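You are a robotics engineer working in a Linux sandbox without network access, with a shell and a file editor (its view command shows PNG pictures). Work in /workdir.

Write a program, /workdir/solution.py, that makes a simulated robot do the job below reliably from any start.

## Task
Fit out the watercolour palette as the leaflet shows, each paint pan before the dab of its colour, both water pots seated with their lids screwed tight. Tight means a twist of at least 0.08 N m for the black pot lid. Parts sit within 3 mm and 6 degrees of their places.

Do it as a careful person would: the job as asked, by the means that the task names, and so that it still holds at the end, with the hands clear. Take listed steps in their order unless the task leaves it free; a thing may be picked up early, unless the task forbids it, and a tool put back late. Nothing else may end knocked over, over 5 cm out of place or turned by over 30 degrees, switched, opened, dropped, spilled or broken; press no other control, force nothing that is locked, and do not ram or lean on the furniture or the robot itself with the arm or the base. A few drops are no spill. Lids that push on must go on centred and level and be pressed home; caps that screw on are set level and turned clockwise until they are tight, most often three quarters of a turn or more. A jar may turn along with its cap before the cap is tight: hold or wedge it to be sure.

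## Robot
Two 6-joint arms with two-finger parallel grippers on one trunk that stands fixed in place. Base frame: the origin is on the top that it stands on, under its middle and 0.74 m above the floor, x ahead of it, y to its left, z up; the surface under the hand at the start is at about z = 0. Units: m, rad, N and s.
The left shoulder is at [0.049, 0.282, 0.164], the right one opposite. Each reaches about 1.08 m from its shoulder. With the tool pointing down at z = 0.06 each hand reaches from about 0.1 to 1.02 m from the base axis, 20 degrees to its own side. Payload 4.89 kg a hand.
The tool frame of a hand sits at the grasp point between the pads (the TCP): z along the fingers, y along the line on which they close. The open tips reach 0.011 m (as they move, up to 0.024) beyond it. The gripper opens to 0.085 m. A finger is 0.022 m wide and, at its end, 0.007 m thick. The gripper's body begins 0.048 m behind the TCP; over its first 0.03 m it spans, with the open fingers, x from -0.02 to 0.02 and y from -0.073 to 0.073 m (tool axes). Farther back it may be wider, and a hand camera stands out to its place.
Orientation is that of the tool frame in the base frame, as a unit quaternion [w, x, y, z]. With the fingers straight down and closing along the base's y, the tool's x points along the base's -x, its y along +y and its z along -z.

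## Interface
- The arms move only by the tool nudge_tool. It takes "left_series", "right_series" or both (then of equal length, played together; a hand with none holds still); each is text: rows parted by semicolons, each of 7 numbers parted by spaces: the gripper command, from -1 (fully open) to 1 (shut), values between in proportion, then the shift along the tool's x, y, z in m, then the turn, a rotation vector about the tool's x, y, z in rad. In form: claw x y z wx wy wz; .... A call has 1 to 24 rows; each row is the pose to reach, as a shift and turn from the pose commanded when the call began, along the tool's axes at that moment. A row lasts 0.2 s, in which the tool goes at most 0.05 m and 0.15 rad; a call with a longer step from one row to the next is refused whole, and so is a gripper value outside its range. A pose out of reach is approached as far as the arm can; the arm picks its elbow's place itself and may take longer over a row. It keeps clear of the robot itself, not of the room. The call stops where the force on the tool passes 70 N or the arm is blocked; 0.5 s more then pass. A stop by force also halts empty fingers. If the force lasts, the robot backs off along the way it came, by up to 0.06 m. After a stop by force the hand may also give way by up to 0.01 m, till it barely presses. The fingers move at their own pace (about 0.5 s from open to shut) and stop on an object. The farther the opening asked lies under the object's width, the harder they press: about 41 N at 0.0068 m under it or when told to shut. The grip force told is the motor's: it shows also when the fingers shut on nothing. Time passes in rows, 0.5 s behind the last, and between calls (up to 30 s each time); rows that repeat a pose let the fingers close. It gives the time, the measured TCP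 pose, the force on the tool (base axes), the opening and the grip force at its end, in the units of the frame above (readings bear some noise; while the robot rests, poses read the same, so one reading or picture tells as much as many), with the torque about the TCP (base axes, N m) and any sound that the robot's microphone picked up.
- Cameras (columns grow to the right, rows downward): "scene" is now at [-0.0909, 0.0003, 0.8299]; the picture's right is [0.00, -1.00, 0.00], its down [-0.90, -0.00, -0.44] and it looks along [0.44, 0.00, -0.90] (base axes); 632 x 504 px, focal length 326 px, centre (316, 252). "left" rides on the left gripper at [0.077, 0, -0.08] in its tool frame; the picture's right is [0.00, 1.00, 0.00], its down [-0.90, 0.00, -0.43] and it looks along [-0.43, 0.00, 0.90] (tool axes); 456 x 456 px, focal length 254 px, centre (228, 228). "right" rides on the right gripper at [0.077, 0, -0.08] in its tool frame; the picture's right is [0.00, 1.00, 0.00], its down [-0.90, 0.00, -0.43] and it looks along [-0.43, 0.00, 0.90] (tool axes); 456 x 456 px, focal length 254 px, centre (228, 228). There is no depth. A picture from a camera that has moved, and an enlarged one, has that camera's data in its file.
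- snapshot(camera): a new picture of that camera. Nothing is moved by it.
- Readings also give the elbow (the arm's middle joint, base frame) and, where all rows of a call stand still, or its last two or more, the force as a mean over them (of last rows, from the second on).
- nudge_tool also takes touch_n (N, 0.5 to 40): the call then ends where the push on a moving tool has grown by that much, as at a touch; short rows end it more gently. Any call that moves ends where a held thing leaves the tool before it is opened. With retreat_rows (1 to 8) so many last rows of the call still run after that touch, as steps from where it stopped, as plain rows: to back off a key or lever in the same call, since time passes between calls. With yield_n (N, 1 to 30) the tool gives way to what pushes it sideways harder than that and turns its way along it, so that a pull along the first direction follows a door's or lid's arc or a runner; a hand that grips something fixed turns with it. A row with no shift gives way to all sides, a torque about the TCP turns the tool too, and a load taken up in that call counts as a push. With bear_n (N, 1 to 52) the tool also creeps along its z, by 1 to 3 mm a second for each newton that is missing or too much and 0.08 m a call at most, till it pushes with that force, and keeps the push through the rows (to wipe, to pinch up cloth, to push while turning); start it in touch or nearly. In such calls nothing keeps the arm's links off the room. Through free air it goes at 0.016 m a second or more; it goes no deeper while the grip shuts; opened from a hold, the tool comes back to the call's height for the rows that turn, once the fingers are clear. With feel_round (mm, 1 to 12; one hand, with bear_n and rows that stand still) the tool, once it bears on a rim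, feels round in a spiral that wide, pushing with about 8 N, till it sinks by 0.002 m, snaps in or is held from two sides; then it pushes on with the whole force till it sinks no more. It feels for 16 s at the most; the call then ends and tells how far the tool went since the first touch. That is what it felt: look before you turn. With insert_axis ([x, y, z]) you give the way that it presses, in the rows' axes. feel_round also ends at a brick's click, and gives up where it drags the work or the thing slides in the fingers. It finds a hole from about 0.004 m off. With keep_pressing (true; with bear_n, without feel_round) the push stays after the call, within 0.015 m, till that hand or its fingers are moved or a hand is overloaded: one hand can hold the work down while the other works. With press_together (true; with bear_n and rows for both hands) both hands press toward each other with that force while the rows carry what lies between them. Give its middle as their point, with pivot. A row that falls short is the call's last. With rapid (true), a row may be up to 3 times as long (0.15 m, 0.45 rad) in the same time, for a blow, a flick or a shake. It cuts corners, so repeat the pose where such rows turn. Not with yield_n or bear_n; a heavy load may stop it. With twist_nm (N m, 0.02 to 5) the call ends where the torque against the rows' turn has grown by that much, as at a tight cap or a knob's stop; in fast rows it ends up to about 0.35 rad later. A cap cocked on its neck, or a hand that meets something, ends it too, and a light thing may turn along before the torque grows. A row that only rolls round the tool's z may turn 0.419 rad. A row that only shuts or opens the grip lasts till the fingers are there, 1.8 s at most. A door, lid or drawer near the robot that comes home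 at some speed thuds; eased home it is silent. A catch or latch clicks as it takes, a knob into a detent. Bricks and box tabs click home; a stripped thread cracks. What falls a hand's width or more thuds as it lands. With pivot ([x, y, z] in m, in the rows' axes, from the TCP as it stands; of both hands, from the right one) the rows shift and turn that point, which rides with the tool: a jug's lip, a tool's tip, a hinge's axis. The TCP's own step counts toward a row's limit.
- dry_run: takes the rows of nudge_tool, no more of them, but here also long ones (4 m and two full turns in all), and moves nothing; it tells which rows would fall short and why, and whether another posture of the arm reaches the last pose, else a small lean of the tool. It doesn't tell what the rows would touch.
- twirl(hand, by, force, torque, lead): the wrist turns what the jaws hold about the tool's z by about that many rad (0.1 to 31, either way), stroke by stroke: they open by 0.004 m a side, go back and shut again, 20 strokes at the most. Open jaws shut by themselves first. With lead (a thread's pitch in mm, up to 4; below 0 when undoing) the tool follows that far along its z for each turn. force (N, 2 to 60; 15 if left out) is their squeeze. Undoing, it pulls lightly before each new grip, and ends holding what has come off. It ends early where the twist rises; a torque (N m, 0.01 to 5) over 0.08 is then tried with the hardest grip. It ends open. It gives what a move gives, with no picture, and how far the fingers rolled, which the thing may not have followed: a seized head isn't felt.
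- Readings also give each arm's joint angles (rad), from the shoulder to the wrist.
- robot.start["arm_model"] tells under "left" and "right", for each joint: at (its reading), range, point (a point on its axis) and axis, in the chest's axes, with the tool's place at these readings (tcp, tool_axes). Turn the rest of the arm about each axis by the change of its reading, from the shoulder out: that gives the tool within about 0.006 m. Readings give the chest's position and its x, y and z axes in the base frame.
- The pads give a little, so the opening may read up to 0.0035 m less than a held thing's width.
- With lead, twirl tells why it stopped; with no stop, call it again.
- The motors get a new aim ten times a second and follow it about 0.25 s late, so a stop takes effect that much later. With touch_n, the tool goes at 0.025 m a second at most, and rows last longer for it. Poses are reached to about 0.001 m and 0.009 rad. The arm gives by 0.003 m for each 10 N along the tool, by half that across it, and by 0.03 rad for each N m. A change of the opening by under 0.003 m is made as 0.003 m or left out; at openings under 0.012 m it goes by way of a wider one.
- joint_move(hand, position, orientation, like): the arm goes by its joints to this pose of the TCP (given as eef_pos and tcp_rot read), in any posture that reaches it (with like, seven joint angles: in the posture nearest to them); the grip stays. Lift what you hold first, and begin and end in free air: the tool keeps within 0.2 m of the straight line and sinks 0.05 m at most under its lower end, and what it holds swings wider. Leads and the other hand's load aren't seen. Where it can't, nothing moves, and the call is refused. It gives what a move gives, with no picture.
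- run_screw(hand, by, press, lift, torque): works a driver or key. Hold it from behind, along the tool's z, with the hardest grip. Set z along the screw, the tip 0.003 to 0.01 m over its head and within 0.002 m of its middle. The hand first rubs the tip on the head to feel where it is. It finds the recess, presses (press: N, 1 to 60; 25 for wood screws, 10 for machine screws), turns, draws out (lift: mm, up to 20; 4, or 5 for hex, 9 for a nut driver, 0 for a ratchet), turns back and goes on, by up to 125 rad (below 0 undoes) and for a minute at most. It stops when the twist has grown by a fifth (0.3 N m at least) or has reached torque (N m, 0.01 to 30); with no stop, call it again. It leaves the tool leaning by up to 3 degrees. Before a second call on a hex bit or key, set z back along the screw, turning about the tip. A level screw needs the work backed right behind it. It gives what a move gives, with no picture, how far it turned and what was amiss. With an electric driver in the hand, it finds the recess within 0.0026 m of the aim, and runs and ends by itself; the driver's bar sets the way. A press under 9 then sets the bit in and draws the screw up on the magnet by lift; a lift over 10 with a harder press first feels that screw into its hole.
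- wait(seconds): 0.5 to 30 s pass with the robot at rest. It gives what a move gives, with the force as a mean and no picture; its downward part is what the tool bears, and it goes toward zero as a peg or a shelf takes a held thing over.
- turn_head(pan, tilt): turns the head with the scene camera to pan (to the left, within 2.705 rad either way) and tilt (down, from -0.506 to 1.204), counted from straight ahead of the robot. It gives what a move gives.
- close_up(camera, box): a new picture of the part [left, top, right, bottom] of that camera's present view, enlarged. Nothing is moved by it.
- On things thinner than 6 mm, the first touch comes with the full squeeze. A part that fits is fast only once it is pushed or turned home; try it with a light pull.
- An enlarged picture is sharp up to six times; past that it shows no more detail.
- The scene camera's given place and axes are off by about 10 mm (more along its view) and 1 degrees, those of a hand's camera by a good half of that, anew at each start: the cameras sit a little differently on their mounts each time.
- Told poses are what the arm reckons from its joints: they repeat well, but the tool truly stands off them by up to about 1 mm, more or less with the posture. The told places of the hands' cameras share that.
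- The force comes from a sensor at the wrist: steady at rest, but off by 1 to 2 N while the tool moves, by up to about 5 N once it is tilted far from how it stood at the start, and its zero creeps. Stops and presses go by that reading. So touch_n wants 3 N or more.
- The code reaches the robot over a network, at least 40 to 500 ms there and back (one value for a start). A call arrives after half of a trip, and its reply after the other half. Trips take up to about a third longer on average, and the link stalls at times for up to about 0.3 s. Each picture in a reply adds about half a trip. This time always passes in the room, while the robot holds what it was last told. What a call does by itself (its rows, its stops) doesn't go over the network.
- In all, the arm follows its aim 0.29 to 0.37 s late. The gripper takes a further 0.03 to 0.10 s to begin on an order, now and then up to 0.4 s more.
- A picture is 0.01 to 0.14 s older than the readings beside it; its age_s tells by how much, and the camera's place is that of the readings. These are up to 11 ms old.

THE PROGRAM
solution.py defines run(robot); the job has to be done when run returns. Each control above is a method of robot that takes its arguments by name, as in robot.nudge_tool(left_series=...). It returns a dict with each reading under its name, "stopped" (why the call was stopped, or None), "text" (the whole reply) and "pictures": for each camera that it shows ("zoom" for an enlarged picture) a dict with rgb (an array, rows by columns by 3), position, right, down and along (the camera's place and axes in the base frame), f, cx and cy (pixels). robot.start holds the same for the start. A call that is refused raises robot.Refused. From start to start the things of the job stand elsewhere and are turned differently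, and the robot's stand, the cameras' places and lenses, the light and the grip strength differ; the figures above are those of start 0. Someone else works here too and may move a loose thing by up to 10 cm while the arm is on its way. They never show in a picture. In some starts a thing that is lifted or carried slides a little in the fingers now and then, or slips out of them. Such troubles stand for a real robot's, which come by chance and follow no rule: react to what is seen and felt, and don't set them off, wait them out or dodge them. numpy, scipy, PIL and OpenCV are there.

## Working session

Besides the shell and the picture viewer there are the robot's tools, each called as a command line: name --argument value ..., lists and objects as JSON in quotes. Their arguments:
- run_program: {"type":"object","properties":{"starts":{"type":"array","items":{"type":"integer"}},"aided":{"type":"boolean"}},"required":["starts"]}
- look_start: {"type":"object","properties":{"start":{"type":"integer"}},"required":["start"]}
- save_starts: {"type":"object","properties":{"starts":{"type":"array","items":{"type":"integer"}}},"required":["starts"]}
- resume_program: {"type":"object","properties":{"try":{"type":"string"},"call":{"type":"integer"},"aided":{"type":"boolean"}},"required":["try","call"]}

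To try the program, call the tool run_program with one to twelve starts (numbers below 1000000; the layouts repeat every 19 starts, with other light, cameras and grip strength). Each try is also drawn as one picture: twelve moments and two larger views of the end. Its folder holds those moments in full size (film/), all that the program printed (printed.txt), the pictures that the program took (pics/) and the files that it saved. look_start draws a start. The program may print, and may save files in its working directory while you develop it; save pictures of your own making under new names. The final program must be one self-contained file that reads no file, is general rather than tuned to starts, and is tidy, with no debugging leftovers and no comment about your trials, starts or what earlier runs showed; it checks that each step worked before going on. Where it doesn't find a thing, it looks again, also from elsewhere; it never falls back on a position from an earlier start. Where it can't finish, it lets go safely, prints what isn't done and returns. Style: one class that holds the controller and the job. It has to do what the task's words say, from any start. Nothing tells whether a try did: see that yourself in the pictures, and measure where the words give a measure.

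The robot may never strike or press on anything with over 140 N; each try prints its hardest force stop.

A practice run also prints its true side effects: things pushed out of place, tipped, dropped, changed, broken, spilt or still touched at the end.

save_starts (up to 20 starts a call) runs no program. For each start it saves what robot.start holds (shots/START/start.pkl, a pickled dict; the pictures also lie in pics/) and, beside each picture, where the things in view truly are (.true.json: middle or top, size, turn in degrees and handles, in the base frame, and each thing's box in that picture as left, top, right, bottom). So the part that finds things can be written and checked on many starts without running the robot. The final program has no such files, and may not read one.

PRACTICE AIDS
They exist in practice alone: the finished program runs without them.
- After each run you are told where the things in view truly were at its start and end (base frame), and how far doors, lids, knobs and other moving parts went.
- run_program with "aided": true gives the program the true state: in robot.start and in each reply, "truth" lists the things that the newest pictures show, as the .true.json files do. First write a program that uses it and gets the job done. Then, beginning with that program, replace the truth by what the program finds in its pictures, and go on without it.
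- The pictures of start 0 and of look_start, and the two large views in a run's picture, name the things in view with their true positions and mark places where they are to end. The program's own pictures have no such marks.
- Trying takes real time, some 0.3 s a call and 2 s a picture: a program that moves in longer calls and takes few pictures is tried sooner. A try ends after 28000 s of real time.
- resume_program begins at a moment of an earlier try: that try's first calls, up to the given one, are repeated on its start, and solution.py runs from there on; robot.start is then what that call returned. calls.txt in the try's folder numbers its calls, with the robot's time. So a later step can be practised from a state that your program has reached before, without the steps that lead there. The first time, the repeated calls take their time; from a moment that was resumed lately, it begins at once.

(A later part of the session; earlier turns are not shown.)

```bash
cd /workdir; ls; wc -l src/*; cat src/00_head.py src/10_vision.py
```

```text
__pycache__
dev
mont.py
pics
runs
shots
solution.py
src
start0
  243 src/00_head.py
  200 src/10_vision.py
  220 src/20_motion.py
  145 src/30_setup.py
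  168 src/40_detect.py
   94 src/45_stock.py
  156 src/50_plan.py
  253 src/60_handle.py
   77 src/70_job.py
 1556 total
"""Fits out the watercolour palette: paint pans, water pots, lids, brushes and dishes.

Every part is found by fitting an edge model of it to the pictures. Grasps and
paths are planned against a height map of what has been found.
"""
import itertools
from types import SimpleNamespace

import cv2
import numpy as np
from scipy.optimize import least_squares, linear_sum_assignment
from scipy.spatial.transform import Rotation

X, Y, Z = np.eye(3)
NONE = np.zeros(3)
DOWN = np.diag([-1.0, 1.0, -1.0])
SIDE = {"left": 1, "right": -1}
OTHER = {"left": "right", "right": "left"}

# The robot.
ARM_BASE = np.array([0.06, 0.42, 0.164])
UPPER_ARM, FOREARM, WRIST_OFFSET, WRIST_LINK, HAND_LENGTH = 0.425, 0.392, 0.134, 0.1, 0.242
ELBOW_LIMIT, ROLL_LIMIT = 2.80, 2.88
FULL_OPENING = 0.085
ROW_SHIFT, ROW_TURN, MAX_ROWS = 0.047, 0.143, 24
ROBOT_FEET = [(0.06, 0.42, 0.08, 0.1), (0.06, -0.42, 0.08, 0.1), (-0.01, 0, 0.06, 0.9)]  # x, y, radius, top
PARKING = np.array([0.48, 0.37, 0.34])

# The furnishings. The palette's frame lies in the middle of its top face.
PALETTE_SIZE, PALETTE_TOP = (0.296, 0.220), 0.020
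MAT_SIZE, MAT_TOP = (0.300, 0.260), 0.009
LEAFLET_WIDTH, LEAFLET_SLOPE, LEAFLET_LEAN = 0.420, 0.297, 0.55
PAN_PITCH = 0.033
PAN_PLACES = [(-0.128 + PAN_PITCH * column, 0.072 - 0.060 * row) for row in range(2) for column in range(6)]
DAB_OFFSET = 0.026
POT_PLACES = [(0.112, 0.074), (0.112, 0.004)]
DISH_PLACES = [(0.044, -0.072), (0.110, -0.072)]
BRUSH_PLACES = {"red": (-0.068, -0.052), "blue": (-0.068, -0.088)}
REST_OFFSET, REST_FLOOR, REST_TOP = 0.026, 0.008, 0.016

# The parts: their boxes, and how deep they sit in their places.
SIZE = {
    "pan": np.array([0.021, 0.032, 0.015]),
    "pot": np.array([0.036, 0.036, 0.038]),
    "lid": np.array([0.037, 0.037, 0.015]),
    "dish": np.array([0.050, 0.050, 0.018]),
    "brush": np.array([0.145, 0.012, 0.012]),
}
STOCK = {"pan": 12, "pot": 2, "lid": 2, "dish": 2, "brush": 2}
SEAT_DEPTH = {"pan": 0.005, "pot": 0.009, "dish": 0.004, "brush": -REST_FLOOR}
SEAT_SHIFT, SEAT_TURN = 0.0023, np.radians(4.5)
POT_BODY = 0.026
TALLEST_PART = 0.047

# The lids' thread. The twist is what a lid is tightened to, with a margin over the 0.08 N m asked.
THREAD_PITCH, THREAD_TRAVEL, TIGHT_TWIST = 0.003, 0.0048, 0.13
STROKE, STROKE_ROW, LAST_STEP, LAST_STEPS = 2.4, 0.12, 0.04, 15

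# Handling. A grip's depth is how far the finger tips reach past the part's middle.
GRIP_DEPTHS = {"pan": (0.005, 0.0025, 0.0007, -0.001), "pot": (0.008, 0.005, 0.002, -0.001), "lid": (0.0035, 0.0015),
               "dish": (0.003, 0.001, -0.001), "brush": (0.009, 0.0065, 0.004)}
GRIP_PLAY, SQUEEZE, HOVER = 0.009, 0.012, 0.045
MOST_TRIES = 16

# The leeway of a fit for a thing that stands level: shifts in m, then turns in rad.
LEVEL = (1, 1, 1e-5, 1e-5, 1e-5, 1)

# The height map.
MAP_CORNER, MAP_CELL, MAP_SHAPE = np.array([-0.2, -0.9]), 0.002, (600, 1000)


def unit(vector):
    return vector / np.maximum(np.linalg.norm(vector, axis=-1, keepdims=True), 1e-12)


def turn(vector):
    return Rotation.from_rotvec(vector).as_matrix()


def turn_vector(matrix):
    return Rotation.from_matrix(matrix).as_rotvec()


def wrap(angle):
    return (angle + np.pi) % (2 * np.pi) - np.pi


def angle_between(first, second):
    return np.arccos(np.clip(np.dot(first, second), -1, 1))


def swing(start, end):
    """The shortest rotation vector that takes one unit vector to another."""
    return unit(np.cross(start, end)) * angle_between(start, end)


def frame(position, rotation=np.eye(3)):
    pose = np.eye(4)
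    pose[:3, :3], pose[:3, 3] = rotation, position
    return pose


def inverse(pose):
    return frame(-pose[:3, :3].T @ pose[:3, 3], pose[:3, :3].T)


def shifted(pose, shift):
    return frame(pose[:3, 3] + shift, pose[:3, :3])


def carry(pose, points):
    return np.asarray(points) @ pose[:3, :3].T + pose[:3, 3]


def gap(pose, other):
    """The distance and the angle between two poses."""
    return np.linalg.norm((pose - other)[:3, 3]), np.linalg.norm(turn_vector(pose[:3, :3].T @ other[:3, :3]))


def grid(*axes):
    return np.stack(np.meshgrid(*axes, indexing="ij"), -1).reshape(-1, len(axes))


def span(half, step):
    """Evenly spaced values from -half to half."""
    return np.linspace(-half, half, 2 * int(round(half / step)) + 1)


def sample(image, pixels):
    """Bilinear samples of an image at a two-dimensional array of pixels; zero outside it."""
    return cv2.remap(image, np.ascontiguousarray(pixels, np.float32), None, cv2.INTER_LINEAR)


# An edge model is an array with one row for each point on an edge: its place, the
# edge's direction, the normals of the two faces that meet there, the direction of its
# brighter side where that is known, and a radius. With a radius, the point lies on the
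# axis of something round and stands for its outline.

def edge_line(start, end, step, face=NONE, other_face=NONE, bright=NONE):
    start, end = np.array(start, float), np.array(end, float)
    count = max(2, round(np.linalg.norm(end - start) / step))
    points = start + np.outer((np.arange(count) + 0.5) / count, end - start)
    return np.c_[points, np.tile(np.r_[unit(end - start), face, other_face, bright, 0], (count, 1))]


def edge_rectangle(middle, size, step, face=Z, wall=0, bright=0):
    """A level rectangle. Wall and bright count outward; a wall of 0 is a flat mark."""
    edges = []
    for out, along in ((X, Y), (-X, Y), (Y, X), (-Y, X)):
        centre, half = np.array(middle) + out * np.r_[size, 0] / 2, along * np.r_[size, 0] / 2
        edges.append(edge_line(centre - half, centre + half, step, face, wall * out if wall else face, bright * out))
    return np.vstack(edges)


def edge_oval(middle, radii, count, face=Z, wall=0, bright=0):
    angles = (np.arange(count) + 0.5) * 2 * np.pi / count
    radii = np.r_[np.broadcast_to(radii, 2), 0]
    out = np.c_[np.cos(angles), np.sin(angles), np.zeros(count)]
    faces = np.tile(face, (count, 1))
    return np.c_[middle + out * radii, unit(np.cross(Z, out) * radii), faces,
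                 wall * out if wall else faces, bright * out, np.zeros(count)]


def edge_box(size, bottom, top, step):
    edges = [edge_rectangle(top * Z, size, step, Z, 1, -1), edge_rectangle(bottom * Z, size, step, -Z, 1)]
    for x, y in grid([-1, 1], [-1, 1]):
        corner = np.array([x * size[0], y * size[1], 0]) / 2
        edges.append(edge_line(corner + bottom * Z, corner + top * Z, step, x * X, y * Y))
    return np.vstack(edges)


def edge_round(heights, radii, step):
    """The two outlines of a shape that is round about z."""
    edges = np.vstack([edge_line(heights[0] * Z, heights[-1] * Z, step), edge_line(heights[-1] * Z, heights[0] * Z, step)])
    edges[:, 15] = np.interp(edges[:, 2], heights, radii)
    return edges


def posed(model, pose):
    edges = model.copy()
    edges[:, :15] = (model[:, :15].reshape(-1, 3) @ pose[:3, :3].T).reshape(-1, 15)
    edges[:, :3] += pose[:3, 3]
    return edges


def edge_models():
    palette = [edge_rectangle(NONE, PALETTE_SIZE, 0.006, Z, 1)]
    palette += [edge_rectangle((-0.0455, y + DAB_OFFSET, 0), (0.198, 0.014), 0.005, bright=-1) for _, y in PAN_PLACES[::6]]
    dabs = [edge_oval((x, y + DAB_OFFSET, 0), (0.01233, 0.0053), 14, bright=1) for x, y in PAN_PLACES]
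    pockets = [edge_rectangle((x, y, 0), (0.0237, 0.0347), 0.006, bright=1) for x, y in PAN_PLACES]
    pockets += [edge_rectangle((x, y, 0), (0.039, 0.039), 0.004, bright=1) for x, y in POT_PLACES]
    pockets += [edge_oval((x, y, 0), 0.0264, 40, bright=1) for x, y in DISH_PLACES]
    sheet = edge_rectangle(LEAFLET_SLOPE / 2 * X, (LEAFLET_SLOPE, LEAFLET_WIDTH), 0.008)

    pan = [edge_box(SIZE["pan"][:2], -0.0075, 0.0075, 0.0025),
           edge_rectangle(0.0075 * Z, SIZE["pan"][:2] - 0.002, 0.002, bright=1)]
    pot = [edge_box(SIZE["pot"][:2], -0.019, POT_BODY - 0.019, 0.004), edge_round((0.011, 0.019), (0.015, 0.015), 0.003),
           edge_oval(0.019 * Z, 0.015, 36, bright=-1), edge_oval(0.019 * Z, 0.0124, 36, bright=1)]
    dish = [edge_oval(0.0083 * Z, 0.0249, 60, Z, 1, -1), edge_oval(0.009 * Z, 0.0223, 60, bright=1),
            edge_oval(-0.007 * Z, 0.025, 50, -Z, 1), edge_round((-0.007, 0.008), (0.025, 0.025), 0.003)]
    lid = [edge_oval(0.0072 * Z, 0.018, 48, Z, 1), edge_oval(-0.0073 * Z, 0.0182, 48, -Z, 1),
           edge_round((-0.0075, 0.0065), (0.0188, 0.0188), 0.003)]
    brush = [edge_round((-0.0725, -0.0425, 0.034), (0.0025, 0.006, 0.006), 0.002),
             edge_oval(0.034 * Z, 0.006, 24, NONE, 1), edge_oval(0.0545 * Z, 0.004, 16, NONE, 1),
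             edge_oval(-0.0725 * Z, 0.0025, 12, NONE, 1)]
    return {
        "board": np.vstack(palette),
        "palette": np.vstack(palette + dabs),
        "pockets": np.vstack(palette + dabs + pockets),
        "mat": edge_rectangle(NONE, MAT_SIZE, 0.008, Z, 1, -1),
        "leaflet": posed(sheet, frame(0.005 * Z, turn((LEAFLET_LEAN - np.pi / 2) * Y))),
        "pan": np.vstack(pan),
        "pot": np.vstack(pot),
        "dish": np.vstack(dish),
        "lid": np.vstack(lid),
        "brush": posed(np.vstack(brush), frame(NONE, turn(np.pi / 2 * Y))),
    }


class PaletteJob:
    """The controller of both arms and the job that it does with them."""

    def __init__(self, robot):
        self.robot = robot
        self.reading = dict(robot.start)
        self.models = edge_models()
        self.aim = {hand: self.measured(hand) for hand in SIDE}
        self.opening = {hand: FULL_OPENING for hand in SIDE}
        self.mount = {hand: inverse(self.told_camera(robot.start["pictures"][hand])) @ self.aim[hand] for hand in SIDE}
        self.correction = {camera: np.eye(4) for camera in ("left", "right", "scene")}
        self.palette = self.leaflet = None
        self.mats = {}
        self.cradles = []
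        self.parts = []
        self.slots = []
        self.stock = dict(STOCK)
        self.load = None
        self.failures = []
        self.phantoms = []
        self.surveyed = []
        self.parked = {hand: True for hand in SIDE}
        self.grips = {kind: self.possible_grips(kind) for kind in SIZE}

    # ----------------------------------------------------------------- pictures

    @staticmethod
    def told_camera(picture):
        axes = np.array([picture["right"], picture["down"], picture["along"]]).T
        return frame(picture["position"], Rotation.from_matrix(axes).as_matrix())

    @staticmethod
    def project(view, points):
        local = (points - view.pose[:3, 3]) @ view.pose[:3, :3]
        return local[..., :2] / np.maximum(local[..., 2:], 1e-3) * view.focal + view.centre

    @staticmethod
    def joined(images, axis):
        """Joins images, evening out their exposures."""
        gains = [1.0]
        for before, after in zip(images, images[1:]):
            gains.append(gains[-1] * np.median((before.take(-1, axis) + 1) / (after.take(0, axis) + 1)))
        return np.concatenate([image * np.float32(gain / np.mean(gains)) for image, gain in zip(images, gains)], axis)

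    def make_view(self, camera, pictures):
        """One view from rows of pictures that adjoin each other."""
        first = pictures[0][0]
        rows = [self.joined([picture["rgb"].astype(np.float32) for picture in row], 1) for row in pictures]
        rgb = self.joined(rows, 0)
        told = self.told_camera(first)
        view = SimpleNamespace(
            camera=camera, told=told, pose=told @ self.correction[camera], focal=first["f"],
            centre=np.array([first["cx"], first["cy"]]) - 0.5, fields={},
            image=cv2.GaussianBlur(rgb, (0, 0), 0.7), clear=np.ones(rgb.shape[:2], np.float32))
        if camera != "scene":
            view.tool = told @ self.mount[camera]
            view.opening = self.reading[f"{camera}_gripper_width"]
        return view

    def photo(self, camera, points=None, tiles=1):
        """A picture of the whole view, or an enlarged one (tiles by tiles) of the given points."""
        if points is None:
            reply = self.robot.snapshot(camera=camera)
            return self.make_view(camera, [[reply["pictures"][camera]]])
        whole = self.robot.start["pictures"][camera]
        told = self.told_camera(whole) if camera == "scene" else self.aim[camera] @ inverse(self.mount[camera])
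        if camera == "scene":
            told = self.head_camera
        lens = SimpleNamespace(pose=told @ self.correction[camera], focal=whole["f"], centre=(whole["cx"], whole["cy"]))
        full = np.array(whole["rgb"].shape[1::-1])
        pixels = np.clip(self.project(lens, points), 0, full)
        share = np.clip((np.ptp(pixels, axis=0) / full).max() / tiles, 1 / 6, 1 / tiles)
        size = (full * share).astype(int)
        corner = np.clip((pixels.min(0) + pixels.max(0) - size * tiles) / 2, 0, full - size * tiles).astype(int)
        boxes = [[np.r_[corner + size * (i, j), corner + size * (i + 1, j + 1)].tolist() for i in range(tiles)] for j in range(tiles)]
        return self.make_view(camera, [[self.robot.close_up(camera=camera, box=box)["pictures"]["zoom"] for box in row] for row in boxes])

    def hide(self, view, points):
        """Marks the outline of a solid that stands in the way as not to be looked at."""
        hull = cv2.convexHull(np.clip(self.project(view, points), -2e4, 2e4).astype(np.int32))
        cv2.fillConvexPoly(view.clear, hull, 0)

    def hide_fingers(self, view):
        half, tip = view.opening / 2, self.tip_length(view.opening)
        for side in (-1, 1):
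            pad = grid([-0.012, 0.012], [half - 0.001, half + 0.009], [tip + 0.001, tip - 0.035])
            links = np.vstack([grid([-0.015, 0.015], [half - 0.001, half + 0.016], [tip - 0.03]),
                               grid([-0.02, 0.02], [half - 0.003, half + 0.036], [tip - 0.05]),
                               grid([-0.02, 0.02], [0.008, 0.075], [-0.06])])
            for solid in (pad, links):
                self.hide(view, carry(view.tool, solid * (1, side, 1)))
        self.hide(view, carry(view.tool, grid([-0.022, 0.022], [-0.07, 0.07], [-0.046, -0.07])))
        return view

    # -------------------------------------------------------------- edge models

    def edges_in_sight(self, view, edges):
        """The edges that face the camera, with their pixels and their directions in the picture."""
        rays = unit(view.pose[:3, 3] - edges[:, :3])
        facing = np.maximum((rays * edges[:, 6:9]).sum(1), (rays * edges[:, 9:12]).sum(1))
        endwise = np.abs((rays * edges[:, 3:6]).sum(1))
        keep = ((facing > 0.12) | (edges[:, 15] > 0)) & (endwise < 0.97)
        edges = edges[keep]
        edges[:, :3] += unit(np.cross(edges[:, 3:6], rays[keep])) * edges[:, 15:]
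        pixels = self.project(view, edges[:, :3])
        return edges, pixels, unit(self.project(view, edges[:, :3] + 1e-3 * edges[:, 3:6]) - pixels)

    def match(self, view, model, pose, reach):
        """Looks across each model edge for the picture's edge within reach.

        Returns the model's points, the normals of the planes through the camera and
        the edges found, and how distinct these edges are, from 0 to 1.
        """
        edges, pixels, along = self.edges_in_sight(view, posed(model, pose))
        if len(edges):
            seen = sample(view.clear, pixels[None])[0] > 0.99
            edges, pixels, along = edges[seen], pixels[seen], along[seen]
        if not len(edges):
            return np.zeros((0, 3)), np.zeros((0, 3)), np.zeros(0)
        across = np.c_[-along[:, 1], along[:, 0]]
        scale = view.focal / np.linalg.norm(edges[:, :3] - view.pose[:3, 3], axis=1)
        radius = np.maximum(reach * scale, 1.0)
        offsets = span(np.ceil(radius.max()) + 2, 0.5)
        ruler = pixels[:, None] + across[:, None] * offsets[:, None]
        sideways = (along * np.clip(0.0004 * scale, 0.8, 3)[:, None])[:, None]
        profile = sum(sample(view.image, ruler + k * sideways) for k in (-1, 0, 1)) / 3
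        usable = sample(view.clear, ruler) > 0.99
        change = profile[:, 4:] - profile[:, :-4]
        steepness = np.linalg.norm(change, axis=2)
        contrast = steepness / (profile[:, 2:-2].mean(2) + 25) * (usable[:, 4:] & usable[:, :-4])

        brighter = np.sign(((self.project(view, edges[:, :3] + 1e-3 * edges[:, 12:15]) - pixels) * across).sum(1).round(6))
        brighter[edges[:, 8] < 0.5] = 0
        contrast[brighter[:, None] * change.sum(2) < 0] = 0

        offsets, contrast = offsets[3:-3], contrast[:, 1:-1]
        peak = (steepness[:, 1:-1] >= steepness[:, :-2]) & (steepness[:, 1:-1] > steepness[:, 2:])
        nearness = np.exp(-(offsets / radius[:, None]) ** 2) * (np.abs(offsets) <= radius[:, None] + 0.25)
        distinct = peak * contrast ** 2 / (contrast ** 2 + 0.07 ** 2)
        rows, best = np.arange(len(edges)), (distinct * contrast ** 0.25 * nearness).argmax(1)
        before, at, after = (steepness[rows, best + k] for k in range(3))
        found = offsets[best] + np.clip(0.25 * (before - after) / np.minimum(before - 2 * at + after, -1e-6), -0.25, 0.25)
        rays = np.c_[(pixels + across * found[:, None] - view.centre) / view.focal, np.ones(len(edges))]
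        planes = unit(np.cross(rays, np.c_[along, np.zeros(len(edges))])) @ view.pose[:3, :3].T
        return edges[:, :3], planes, distinct[rows, best] * (nearness[rows, best] > 0)

    def fit(self, model, pose, views, reaches, leeway, axes=np.eye(3)):
        """Draws a model onto the edges in the views.

        Leeway tells how far it may be expected to shift along and turn about the axes.
        """
        start, stiffness = pose, (0.0005 / np.array(leeway, float)) ** 2
        for reach in reaches:
            matches = [self.match(view, model, pose, reach) for view in views]
            points, planes, weights = (np.concatenate(part) for part in zip(*matches))
            levels = np.concatenate([found[1] @ view.pose[:3, 3] for view, found in zip(views, matches)])
            local = carry(inverse(pose), points)
            for _ in range(3):
                arms = local @ pose[:3, :3].T
                misses = ((arms + pose[:3, 3]) * planes).sum(1) - levels
                slopes = np.c_[planes @ axes, np.cross(arms, planes) @ axes]
                weighted = slopes.T * weights / (1 + (misses / (0.35 * reach)) ** 2)
                strayed = np.r_[(pose[:3, 3] - start[:3, 3]) @ axes, turn_vector(pose[:3, :3] @ start[:3, :3].T) @ axes]
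                step = -np.linalg.solve(weighted @ slopes + np.diag(stiffness), weighted @ misses + stiffness * strayed)
                pose = frame(pose[:3, 3] + axes @ step[:3], turn(axes @ step[3:]) @ pose[:3, :3])
        return pose

    def support(self, model, pose, views, reach=0.0006):
        """For each model point in sight, how well the pictures bear it out, from 0 to 1."""
        return np.concatenate([self.match(view, model, pose, reach)[2] for view in views])

    def agreement(self, model, pose, views, reach=0.0006):
        support = self.support(model, pose, views, reach)
        return support.sum() / max(len(support), 25)

    @staticmethod
    def edge_field(view, blur):
        """The edges of a picture as vectors at twice their angle, spread by some pixels."""
        blur = round(2 * blur + 0.5) / 2
        if blur not in view.fields:
            level = view.image.mean(2, keepdims=True) + 25
            dx, dy = (cv2.Sobel(view.image, -1, k, 1 - k, scale=0.25) / level for k in (1, 0))
            xx, yy, xy = (dx * dx).sum(2), (dy * dy).sum(2), (dx * dy).sum(2)
            field = np.dstack([xx - yy, 2 * xy]) * (view.clear / (xx + yy + 0.12 ** 2))[..., None]
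            view.fields[blur] = cv2.GaussianBlur(field, (0, 0), blur)
        return view.fields[blur]

    def search(self, model, poses, shifts, views, blur):
        """Tries a model at each of the poses with each of the shifts.

        Returns the poses with their best shifts, the best of them first.
        """
        found = []
        for pose in poses:
            edges, total, count = posed(model, pose), np.zeros(len(shifts)), 1
            for view in views:
                seen, _, along = self.edges_in_sight(view, edges)
                if len(seen):
                    field = self.edge_field(view, blur * view.focal / np.linalg.norm(pose[:3, 3] - view.pose[:3, 3]))
                    axes = view.pose[:3, :3].astype(np.float32)
                    local = (shifts.astype(np.float32) @ axes)[:, None] + (seen[:, :3] - view.pose[:3, 3]).astype(np.float32) @ axes
                    pixels = local[..., :2] * (view.focal / local[..., 2:]) + view.centre.astype(np.float32)
                    wanted = np.c_[along[:, 1] ** 2 - along[:, 0] ** 2, -2 * along[:, 0] * along[:, 1]]
                    total += sample(field, pixels).reshape(len(shifts), -1) @ wanted.ravel().astype(np.float32)
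                    count += len(seen)
            found.append((total.max() / np.sqrt(count), shifted(pose, shifts[total.argmax()])))
        return [pose for _, pose in sorted(found, key=lambda entry: -entry[0])]

    def find_flat(self, name, middle, extent, yaws, views):
        """Finds a thing that stands level on the table within an extent around the middle."""
        model, guesses = self.models[name], [frame(middle, turn(yaw * Z)) for yaw in yaws]
        shifts = grid(span(0.024, 0.008), span(0.024, 0.008), [0])
        rough = [self.search(model[::3], guesses, block + shifts, views, 0.005)[0]
                 for block in grid(span(extent[0], 0.05), span(extent[1], 0.05), [0])]
        poses = [self.fit(model, pose, views, (0.012, 0.008, 0.005, 0.003), LEVEL) for pose in rough]
        scores = [self.agreement(model, pose, views, 0.002) for pose in poses]
        return poses[np.argmax(scores)], max(scores)

    def without(self, views, parts):
        """Copies of the views in which the parts are hidden."""
        views = [SimpleNamespace(**{**vars(view), "clear": view.clear.copy(), "fields": {}}) for view in views]
        for view, part in itertools.product(views, parts):
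            self.hide(view, carry(part.pose, self.outline(part.kind) * (1 + 0.003 / SIZE[part.kind])))
        return views
```

```bash
cd /workdir; cat src/20_motion.py src/30_setup.py
```

```text
    # ------------------------------------------------------------------- motion

    def measured(self, hand):
        w, x, y, z = self.reading[f"{hand}_tcp_rot"]
        return frame(self.reading[f"{hand}_eef_pos"], Rotation.from_quat([x, y, z, w]).as_matrix())

    @staticmethod
    def tip_length(opening):
        """How far the finger tips reach beyond the grasp point."""
        return np.sqrt(0.0575 ** 2 - (opening / 2 - 0.0055) ** 2) - 0.033

    def series(self, hand, poses, opening):
        claw = np.clip(1 - 2 * opening / FULL_OPENING, -1, 1)
        steps = [inverse(self.aim[hand]) @ pose for pose in poses]
        rows = [np.r_[claw, step[:3, 3], turn_vector(step[:3, :3])] for step in steps]
        return {f"{hand}_series": ";".join(" ".join(f"{value:.5f}" for value in row) for row in rows)}

    def play(self, hand, poses, opening=None, **options):
        """Runs the hand through the poses, one a row. Returns why it was stopped, or None."""
        if opening is not None:
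            self.opening[hand] = opening
        poses = list(poses)
        while poses:
            rows = MAX_ROWS
            while max(np.linalg.norm(turn_vector(self.aim[hand][:3, :3].T @ pose[:3, :3])) for pose in poses[:rows]) > 3.0:
                rows -= 1
            now, poses = poses[:rows], poses[rows:]
            reply = self.robot.nudge_tool(**self.series(hand, now, self.opening[hand]), **options)
            self.reading.update(reply)
            short = np.linalg.norm(self.measured(hand)[:3, 3] - now[-1][:3, 3]) > 0.01
            if reply["stopped"] or short:
                self.aim[hand] = self.measured(hand)
                return reply["stopped"] or "fell short"
            self.aim[hand] = now[-1]
        return None

    def settle(self, hand):
        """Waits until the hand stands still, and counts further moves from where it then is."""
        for _ in range(6):
            before = self.measured(hand)
            self.reading.update(self.robot.wait(seconds=0.5))
            if np.abs(self.measured(hand) - before)[:3].max(0) @ (0.1, 0.1, 0.1, 1) < 0.0008:
                break
        self.aim[hand] = self.measured(hand)

    @staticmethod
    def posture(hand, poses):
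        """The arm's heading and its wrist's roll at a pose, or at each of many, and whether it gets there."""
        side, across, axis = SIDE[hand], poses[..., :3, 0], poses[..., :3, 2]
        wrist = poses[..., :3, 3] - HAND_LENGTH * axis - ARM_BASE * (1, side, 1)
        distance = np.hypot(wrist[..., 0], wrist[..., 1])
        heading = np.arctan2(wrist[..., 1], wrist[..., 0]) + side * np.arcsin(WRIST_OFFSET / np.maximum(distance, WRIST_OFFSET))
        ahead = np.stack([np.cos(heading), np.sin(heading), 0 * heading], -1)
        link = unit(np.cross(axis, np.cross(Z, ahead)))
        joint = wrist - WRIST_LINK * link
        bend = ((joint * ahead).sum(-1) ** 2 + joint[..., 2] ** 2 - UPPER_ARM ** 2 - FOREARM ** 2) / (2 * UPPER_ARM * FOREARM)
        roll = np.arctan2((np.cross(link, across) * axis).sum(-1), -(link * across).sum(-1))
        fine = (distance > WRIST_OFFSET + 0.03) & (np.cos(ELBOW_LIMIT) < bend) & (bend < 0.95) & (np.abs(roll) < ROLL_LIMIT)
        return SimpleNamespace(heading=heading, roll=roll, fine=fine)

    def bearing(self, hand, pose):
        """The tool's lean and its yaw, the latter counted the way that the wrist can turn."""
        lean = swing(-Z, pose[:3, 2])
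        upright = turn(-lean) @ pose[:3, :3] @ DOWN
        yaw = np.arctan2(upright[1, 0], upright[0, 0])
        posture = self.posture(hand, pose)
        near = posture.heading + posture.roll
        return np.r_[lean, near + wrap(yaw - near)]

    def glide(self, hand, start, end, step=ROW_SHIFT):
        """The rows of an eased move that keeps the wrist away from the arm's own base."""
        bearings = self.bearing(hand, start), self.bearing(hand, end)
        base = ARM_BASE * (1, SIDE[hand], 1)

        def wrist_offset(pose):
            return (pose[:3, 3] - HAND_LENGTH * pose[:3, 2] - base) * (1, 1, 0)

        nearest = min(np.linalg.norm(wrist_offset(start)), np.linalg.norm(wrist_offset(end)), 0.3)

        def at(share):
            bearing = bearings[0] + share * (bearings[1] - bearings[0])
            pose = frame(start[:3, 3] + share * (end[:3, 3] - start[:3, 3]), turn(bearing[:3]) @ turn(bearing[3] * Z) @ DOWN)
            offset = wrist_offset(pose)
            return shifted(pose, unit(offset) * max(0, nearest - np.linalg.norm(offset)))

        rows = max(np.linalg.norm(end[:3, 3] - start[:3, 3]) / step, np.linalg.norm(bearings[1] - bearings[0]) / ROW_TURN)
        for count in itertools.count(int(rows) + 1):
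            paces = np.ones(count + 1)
            paces[[0, -1]] = 0.5
            poses = [start] + [at(share) for share in np.cumsum(paces) / paces.sum()]
            moves = [inverse(before) @ after for before, after in zip(poses, poses[1:])]
            if all(np.linalg.norm(move[:3, 3]) < 0.049 and np.trace(move[:3, :3]) > 1 + 2 * np.cos(0.147) for move in moves):
                return poses[1:]

    def in_reach(self, hand, poses, opening):
        """Asks the robot whether the arm can follow the poses without meeting the robot itself."""
        picks = np.unique(np.linspace(0, len(poses) - 1, min(len(poses), MAX_ROWS)).round().astype(int))
        try:
            reply = self.robot.dry_run(**self.series(hand, [poses[k] for k in picks], opening))
        except self.robot.Refused:
            return False
        return "fall short" not in reply["text"]

    # ------------------------------------------------------------------ the room

    @staticmethod
    def outline(kind):
        """Points whose hull is a part's solid."""
        half = SIZE[kind] / 2
        if kind in ("lid", "dish"):
            return np.vstack([edge_oval(z * Z, half[0], 16)[:, :3] for z in (-half[2], half[2])])
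        return grid([-1, 1], [-1, 1], [-1, 1]) * half

    @staticmethod
    def filling(kind):
        """Points spread through a part's box."""
        return grid(*(span(half, min(half, 0.012)) for half in SIZE[kind] / 2))

    @staticmethod
    def cells(points):
        return np.clip(((points[..., :2] - MAP_CORNER.astype(np.float32)) / MAP_CELL).astype(np.int32), 0, np.array(MAP_SHAPE) - 1)

    def height_map(self, parts):
        """The heights of the furnishings and of the given parts."""
        heights = np.zeros(MAP_SHAPE, np.float32)

        def block(points):
            cells = self.cells(points)
            low, high = cells.min(0), cells.max(0) + 1
            patch = np.zeros(high - low, np.float32)
            cv2.fillConvexPoly(patch, cv2.convexHull((cells - low)[:, ::-1].astype(np.int32)), float(points[:, 2].max()))
            area = heights[low[0]:high[0], low[1]:high[1]]
            np.maximum(area, patch, out=area)

        def slab(pose, x, y, length, width, top):
            block(carry(pose, grid([x - length / 2, x + length / 2], [y - width / 2, y + width / 2], [top])))

        for x, y, radius, top in ROBOT_FEET:
            block(edge_oval((x, y, top), radius, 16)[:, :3])
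        for mat in self.mats.values():
            slab(mat, 0, 0, *MAT_SIZE, 0)
        slab(self.palette, 0, 0, *PALETTE_SIZE, 0)
        rests = self.cradles + [self.palette @ frame((x, y, 0)) for x, y in BRUSH_PLACES.values()]
        for rest, way in itertools.product(rests, (-1, 1)):
            slab(rest, way * REST_OFFSET, 0, 0.008, 0.020, REST_TOP)
        depth, top = LEAFLET_SLOPE * np.sin(LEAFLET_LEAN), LEAFLET_SLOPE * np.cos(LEAFLET_LEAN)
        for share in np.linspace(0, 1, 21):
            slab(self.leaflet, depth, 0, 2 * depth * (1 - share) + 0.02, LEAFLET_WIDTH + 0.02, share * top + 0.015)
        for part in parts:
            block(carry(part.pose, self.outline(part.kind)))
        return heights

    def others(self, *parts):
        return [other for other in self.parts if all(other is not part for part in parts)]

    def hand_points(self, opening):
        """Points on the fingers, and points on the rest of the hand, in the tool's frame."""
        half, tip = opening / 2, self.tip_length(opening)
        fingers = [grid(span(0.011, 0.0055), half + np.array([0, 0.004, 0.0075]), tip - np.array([0, 0.007, 0.015, 0.024]))]
        body = [grid(span(0.014, 0.014), half + np.array([0, 0.007, 0.014]), [tip - 0.032]),
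                grid(span(0.015, 0.015), half + np.array([0, 0.014, 0.028]), [tip - 0.044]),
                grid(span(0.02, 0.02), [0, 0.02, 0.04, 0.056, 0.073], [-0.048, -0.078]),
                grid([0.04, 0.06, 0.08, 0.098], [0, 0.024], [-0.068, -0.09, -0.115])]
        body += [edge_oval(z * Z, radius, 12)[:, :3] for z, radius in ((-0.08, 0.04), (-0.13, 0.042), (-0.18, 0.045), (-0.24, 0.06), (-0.29, 0.05))]
        return [np.vstack([points, points * (1, -1, 1)]) for points in (np.vstack(fingers), np.vstack(body))]

    def headroom(self, heights, poses, points):
        """For each pose, how far the points that ride on the tool stay above the height map at the least."""
        poses = np.asarray(poses, np.float32).reshape(-1, 4, 4)
        world = points.astype(np.float32) @ poses[:, :3, :3].transpose(0, 2, 1) + poses[:, None, :3, 3]
        cells = self.cells(world)
        return (world[..., 2] - heights[cells[..., 0], cells[..., 1]]).min(1)

    @staticmethod
    def widened(heights, margin):
        size = 2 * int(round(margin / MAP_CELL)) + 1
        return cv2.dilate(heights, cv2.getStructuringElement(cv2.MORPH_ELLIPSE, (size, size)))

    def routes(self, hand, start, goal, heights, points):
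        """Ways up, across and down to the goal that clear the height map, the lowest first."""
        heights = self.widened(heights, 0.008)
        if np.linalg.norm((goal - start)[:2, 3]) > 0.03:
            heights = np.maximum(heights, TALLEST_PART)
        low = min(start[2, 3], goal[2, 3])
        ends = min(self.headroom(heights, [start, goal], points).min(), 0.005) - 0.002
        for lift, draw_in in itertools.product((0, 0.01, 0.02, 0.03, 0.045, 0.07, 0.11, 0.17, 0.3), (0, 0.09)):
            stops = [shifted(pose, max(0, low + lift - pose[2, 3]) * Z) for pose in (start, goal)]
            if draw_in:
                stops[1:1] = [shifted(stop, -X * np.clip(stop[0, 3] - 0.38, 0, draw_in)) for stop in stops]
            across = [pose for leg in zip(stops, stops[1:]) for pose in self.glide(hand, *leg, step=0.012)]
            if self.headroom(heights, across, points).min() < 0.005:
                continue
            legs = [self.glide(hand, *leg) for leg in zip([start] + stops, stops + [goal]) if not np.allclose(*leg)]
            poses = [pose for leg in legs for pose in leg] or [goal]
            if self.headroom(heights, poses, points).min() > ends and self.posture(hand, np.array(poses)).fine.all():
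                yield poses

    def go(self, hand, goal, opening=None):
        """Takes the hand, with what it holds, to a pose through free air. Returns whether it got there."""
        opening = self.opening[hand] if opening is None else opening
        if not self.posture(hand, goal).fine:
            return False
        if not self.parked[OTHER[hand]] and not self.park(OTHER[hand]):
            return False
        return self.travel(hand, goal, opening)

    def travel(self, hand, goal, opening):
        points = self.hand_points(opening) + self.hand_points(self.reading[f"{hand}_gripper_width"])
        if self.load is not None:
            points.append(carry(inverse(self.load.grip), self.filling(self.load.part.kind)))
        heights = self.height_map(self.others(self.load and self.load.part))
        for poses in itertools.islice(self.routes(hand, self.aim[hand], goal, heights, np.vstack(points)), 3):
            if self.in_reach(hand, poses, opening):
                self.parked[hand] = False
                return self.play(hand, poses + [goal], opening) is None
        return False

    def park(self, hand):
        self.parked[hand] = self.travel(hand, frame(PARKING * (1, SIDE[hand], 1), DOWN), self.opening[hand])
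        return self.parked[hand]

    # ---------------------------------------------------------- finding the scene

    def clear_the_view(self):
        """Raises both hands over everything on the table and sets them aside."""
        for hand in SIDE:
            start = self.aim[hand]
            raised = shifted(start, max(0, PARKING[2] - start[2, 3]) * Z)
            aside = frame(PARKING * (1, SIDE[hand], 1), DOWN)
            self.parked[hand] = self.play(hand, self.glide(hand, start, raised) + self.glide(hand, raised, aside)) is None

    def overview(self):
        """The scene camera's whole view, and an enlarged one of the work."""
        whole = self.photo("scene")
        self.head_camera = whole.told
        return whole, self.photo("scene", grid([0.1, 0.6], [-0.5, 0.56], [0]))

    def find_palette(self, view):
        """The palette's pose as a view of the scene camera has it, and how well it fits."""
        pose, _ = self.find_flat("board", np.array([0.32, 0.03, PALETTE_TOP]), (0.2, 0.26), np.radians(range(0, 360, 4)), [view])
        both = [pose, pose @ frame(NONE, turn(np.pi * Z))]
        both = [self.fit(self.models["palette"], pose, [view], (0.008, 0.005, 0.003, 0.002), [1, 1, 0.02, 0.02, 0.02, 1]) for pose in both]
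        scores = [self.agreement(self.models["palette"], pose, [view], 0.001) for pose in both]
        return both[np.argmax(scores)], max(scores)

    @staticmethod
    def levelled(pose, height):
        return frame((*pose[:2, 3], height), turn(np.arctan2(pose[1, 0], pose[0, 0]) * Z))

    def look_from(self, hand, eye, target):
        """The tool pose that has the camera at the eye and the target clear of the fingers."""
        rotation = turn(swing(DOWN @ unit(np.array([-0.17, 0, 1])), unit(target - eye))) @ DOWN
        return frame(eye - rotation @ inverse(self.mount[hand])[:3, 3], rotation)

    def sight_palette(self, view):
        """The palette's pose as one view of a hand's camera has it, and how well it fits."""
        model = self.models["palette"]
        guesses = [self.palette @ frame(NONE, turn(yaw * Z)) for yaw in span(0.06, 0.02)]
        best = self.search(model, guesses, grid(span(0.036, 0.003), span(0.036, 0.003), span(0.008, 0.008)), [view], 0.002)[0]
        poses = [self.fit(model, best @ frame(columns * PAN_PITCH * X), [view], (0.005, 0.004, 0.003, 0.002, 0.0015, 0.001),
                          [1, 1, 1, 0.03, 0.03, 1]) for columns in (-1, 0, 1)]
        scores = [self.agreement(model, pose, [view], 0.001) for pose in poses]
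        return poses[np.argmax(scores)], max(scores)

    def calibrate(self, hand):
        """Finds how a hand's camera sits on its mount, from views of the palette. Returns these views."""
        middle, views, sightings = self.palette[:3, 3], [], []
        for yaw, offset, height in ((-1.0, (0.0, 0.06), 0.24), (-0.3, (-0.03, -0.07), 0.16), (0.4, (0.03, 0.07), 0.17),
                                    (1.1, (0.0, -0.06), 0.24), (0.7, (0.0, 0.0), 0.28), (-0.6, (0.0, 0.0), 0.28)):
            rotation = turn(-SIDE[hand] * (yaw + 0.4) * Z) @ DOWN
            if len(views) < 4 and self.go(hand, frame(middle + rotation @ (-0.02 - offset[0], offset[1], -height), rotation), FULL_OPENING):
                self.settle(hand)
                view = self.hide_fingers(self.photo(hand))
                pose, score = self.sight_palette(view)
                if score > 0.8:
                    views.append(view)
                    sightings.append(inverse(view.pose) @ pose)
        if len(views) < 3:
            return []
        correction, palette = self.solve_mount(views, sightings)
        if max(gap(view.told @ correction @ seen, palette)[0] for view, seen in zip(views, sightings)) > 0.004:
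            return []
        self.correction[hand], self.palette = correction, palette
        for view, seen in zip(views, sightings):
            view.pose = self.palette @ inverse(seen)
        return views

    def solve_mount(self, views, sightings):
        """The camera's correction and the palette's pose that make all sightings of it agree."""
        corners = grid([-0.12, 0.12], [-0.09, 0.09], [0])

        def unpack(values):
            return frame(values[:3], turn(values[3:6])), self.palette @ frame((*values[6:8], 0), turn(values[8] * Z))

        def misses(values):
            correction, palette = unpack(values)
            errors = [carry(view.told @ correction @ seen, corners) - carry(palette, corners) for view, seen in zip(views, sightings)]
            return np.r_[np.ravel(errors) / 0.0005, values[:3] / 0.008, values[3:6] / 0.012]

        return unpack(least_squares(misses, np.zeros(9), x_scale=1e-3, loss="soft_l1", f_scale=2).x)

    def find_furnishings(self, pan, tilt):
        """Finds the palette with its dabs, the leaflet's stand and the two mats. Returns whether it did."""
        self.clear_the_view()
        self.reading.update(self.robot.turn_head(pan=pan, tilt=tilt))
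        whole, view = self.overview()
        seen, score = self.find_palette(view)
        if score < 0.4:
            return False
        self.palette = self.levelled(seen, PALETTE_TOP)
        self.leaflet, _ = self.find_flat("leaflet", np.array([0.56, 0.04, 0]), (0.15, 0.25), span(0.5, 0.035), [whole])
        self.make_slots(self.calibrate("left"))
        if any(slot.kind == "pan" and slot.tint is None for slot in self.slots) or not self.calibrate("right"):
            return False
        self.correction["scene"] = inverse(view.told) @ self.palette @ inverse(seen) @ view.pose
        for picture in (whole, view):
            picture.pose = picture.told @ self.correction["scene"]
        self.leaflet = self.fit(self.models["leaflet"], self.leaflet, [whole], (0.025, 0.015, 0.008, 0.004), LEVEL)
        for hand, side in SIDE.items():
            middle = np.array([0.33, self.palette[1, 3] + side * 0.33, MAT_TOP])
            self.mats[hand], _ = self.find_flat("mat", middle, (0.1, 0.1), span(0.5, 0.035), [view])
        return True

    def make_slots(self, views):
        """Lists the places on the palette in the leaflet's order, each pan's with the colour of its dab."""
        def add(name, kind, x, y, bottom, tint=None, colour=None, base=None):
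            self.slots.append(SimpleNamespace(name=name, kind=kind, place=frame((x, y, bottom + SIZE[kind][2] / 2)),
                                              tint=tint, colour=colour, base=base, loose=kind == "lid", part=None, tries=0))

        self.slots = []
        dab, strip = grid(span(0.006, 0.002), span(0.002, 0.001), [0]), grid([-0.0135, 0.0135], [-0.004, -0.003, 0.003, 0.004], [0])
        for number, (x, y) in enumerate(PAN_PLACES):
            tint = self.tint(views, self.palette @ frame((x, y + DAB_OFFSET, 0)), dab, strip)
            add(f"paint pan {number + 1}", "pan", x, y, -SEAT_DEPTH["pan"], tint=tint)
        for number, (x, y) in enumerate(POT_PLACES):
            add(f"water pot {number + 1}", "pot", x, y, -SEAT_DEPTH["pot"])
        for pot in self.slots[-2:]:
            add(f"lid of {pot.name}", "lid", *pot.place[:2, 3], POT_BODY - SEAT_DEPTH["pot"], base=pot)
        for colour, (x, y) in BRUSH_PLACES.items():
            add(f"{colour} brush", "brush", x, y, -SEAT_DEPTH["brush"], colour=colour)
        for number, (x, y) in enumerate(DISH_PLACES):
            add(f"mixing dish {number + 1}", "dish", x, y, -SEAT_DEPTH["dish"])

    def move_palette(self, pose):
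        """Notes a new pose of the palette, and with it of the parts that sit in it."""
        for slot in self.slots:
            if slot.part:
                slot.part.pose = pose @ inverse(self.palette) @ slot.part.pose
        self.palette = pose

    def follow_palette(self, hand, views):
        """Notes where the views show the palette. Where they miss it, looks for it afresh and returns False."""
        model = self.models["pockets"]
        pose = self.fit(model, self.palette, views, (0.003, 0.002, 0.0015, 0.001, 0.0007), [1, 1, 0.0005, 0.002, 0.002, 1])
        support = self.support(model, pose, views, 0.0007)
        if len(support) < 80 * len(views):
            return True
        if support.mean() > 0.5:
            self.move_palette(self.levelled(pose, PALETTE_TOP))
            return True
        self.park(hand)
        pose, score = self.find_palette(self.without(self.overview()[1:], self.others(self.load and self.load.part))[0])
        if score > 0.4:
            self.move_palette(self.levelled(pose, PALETTE_TOP))
        return False
```

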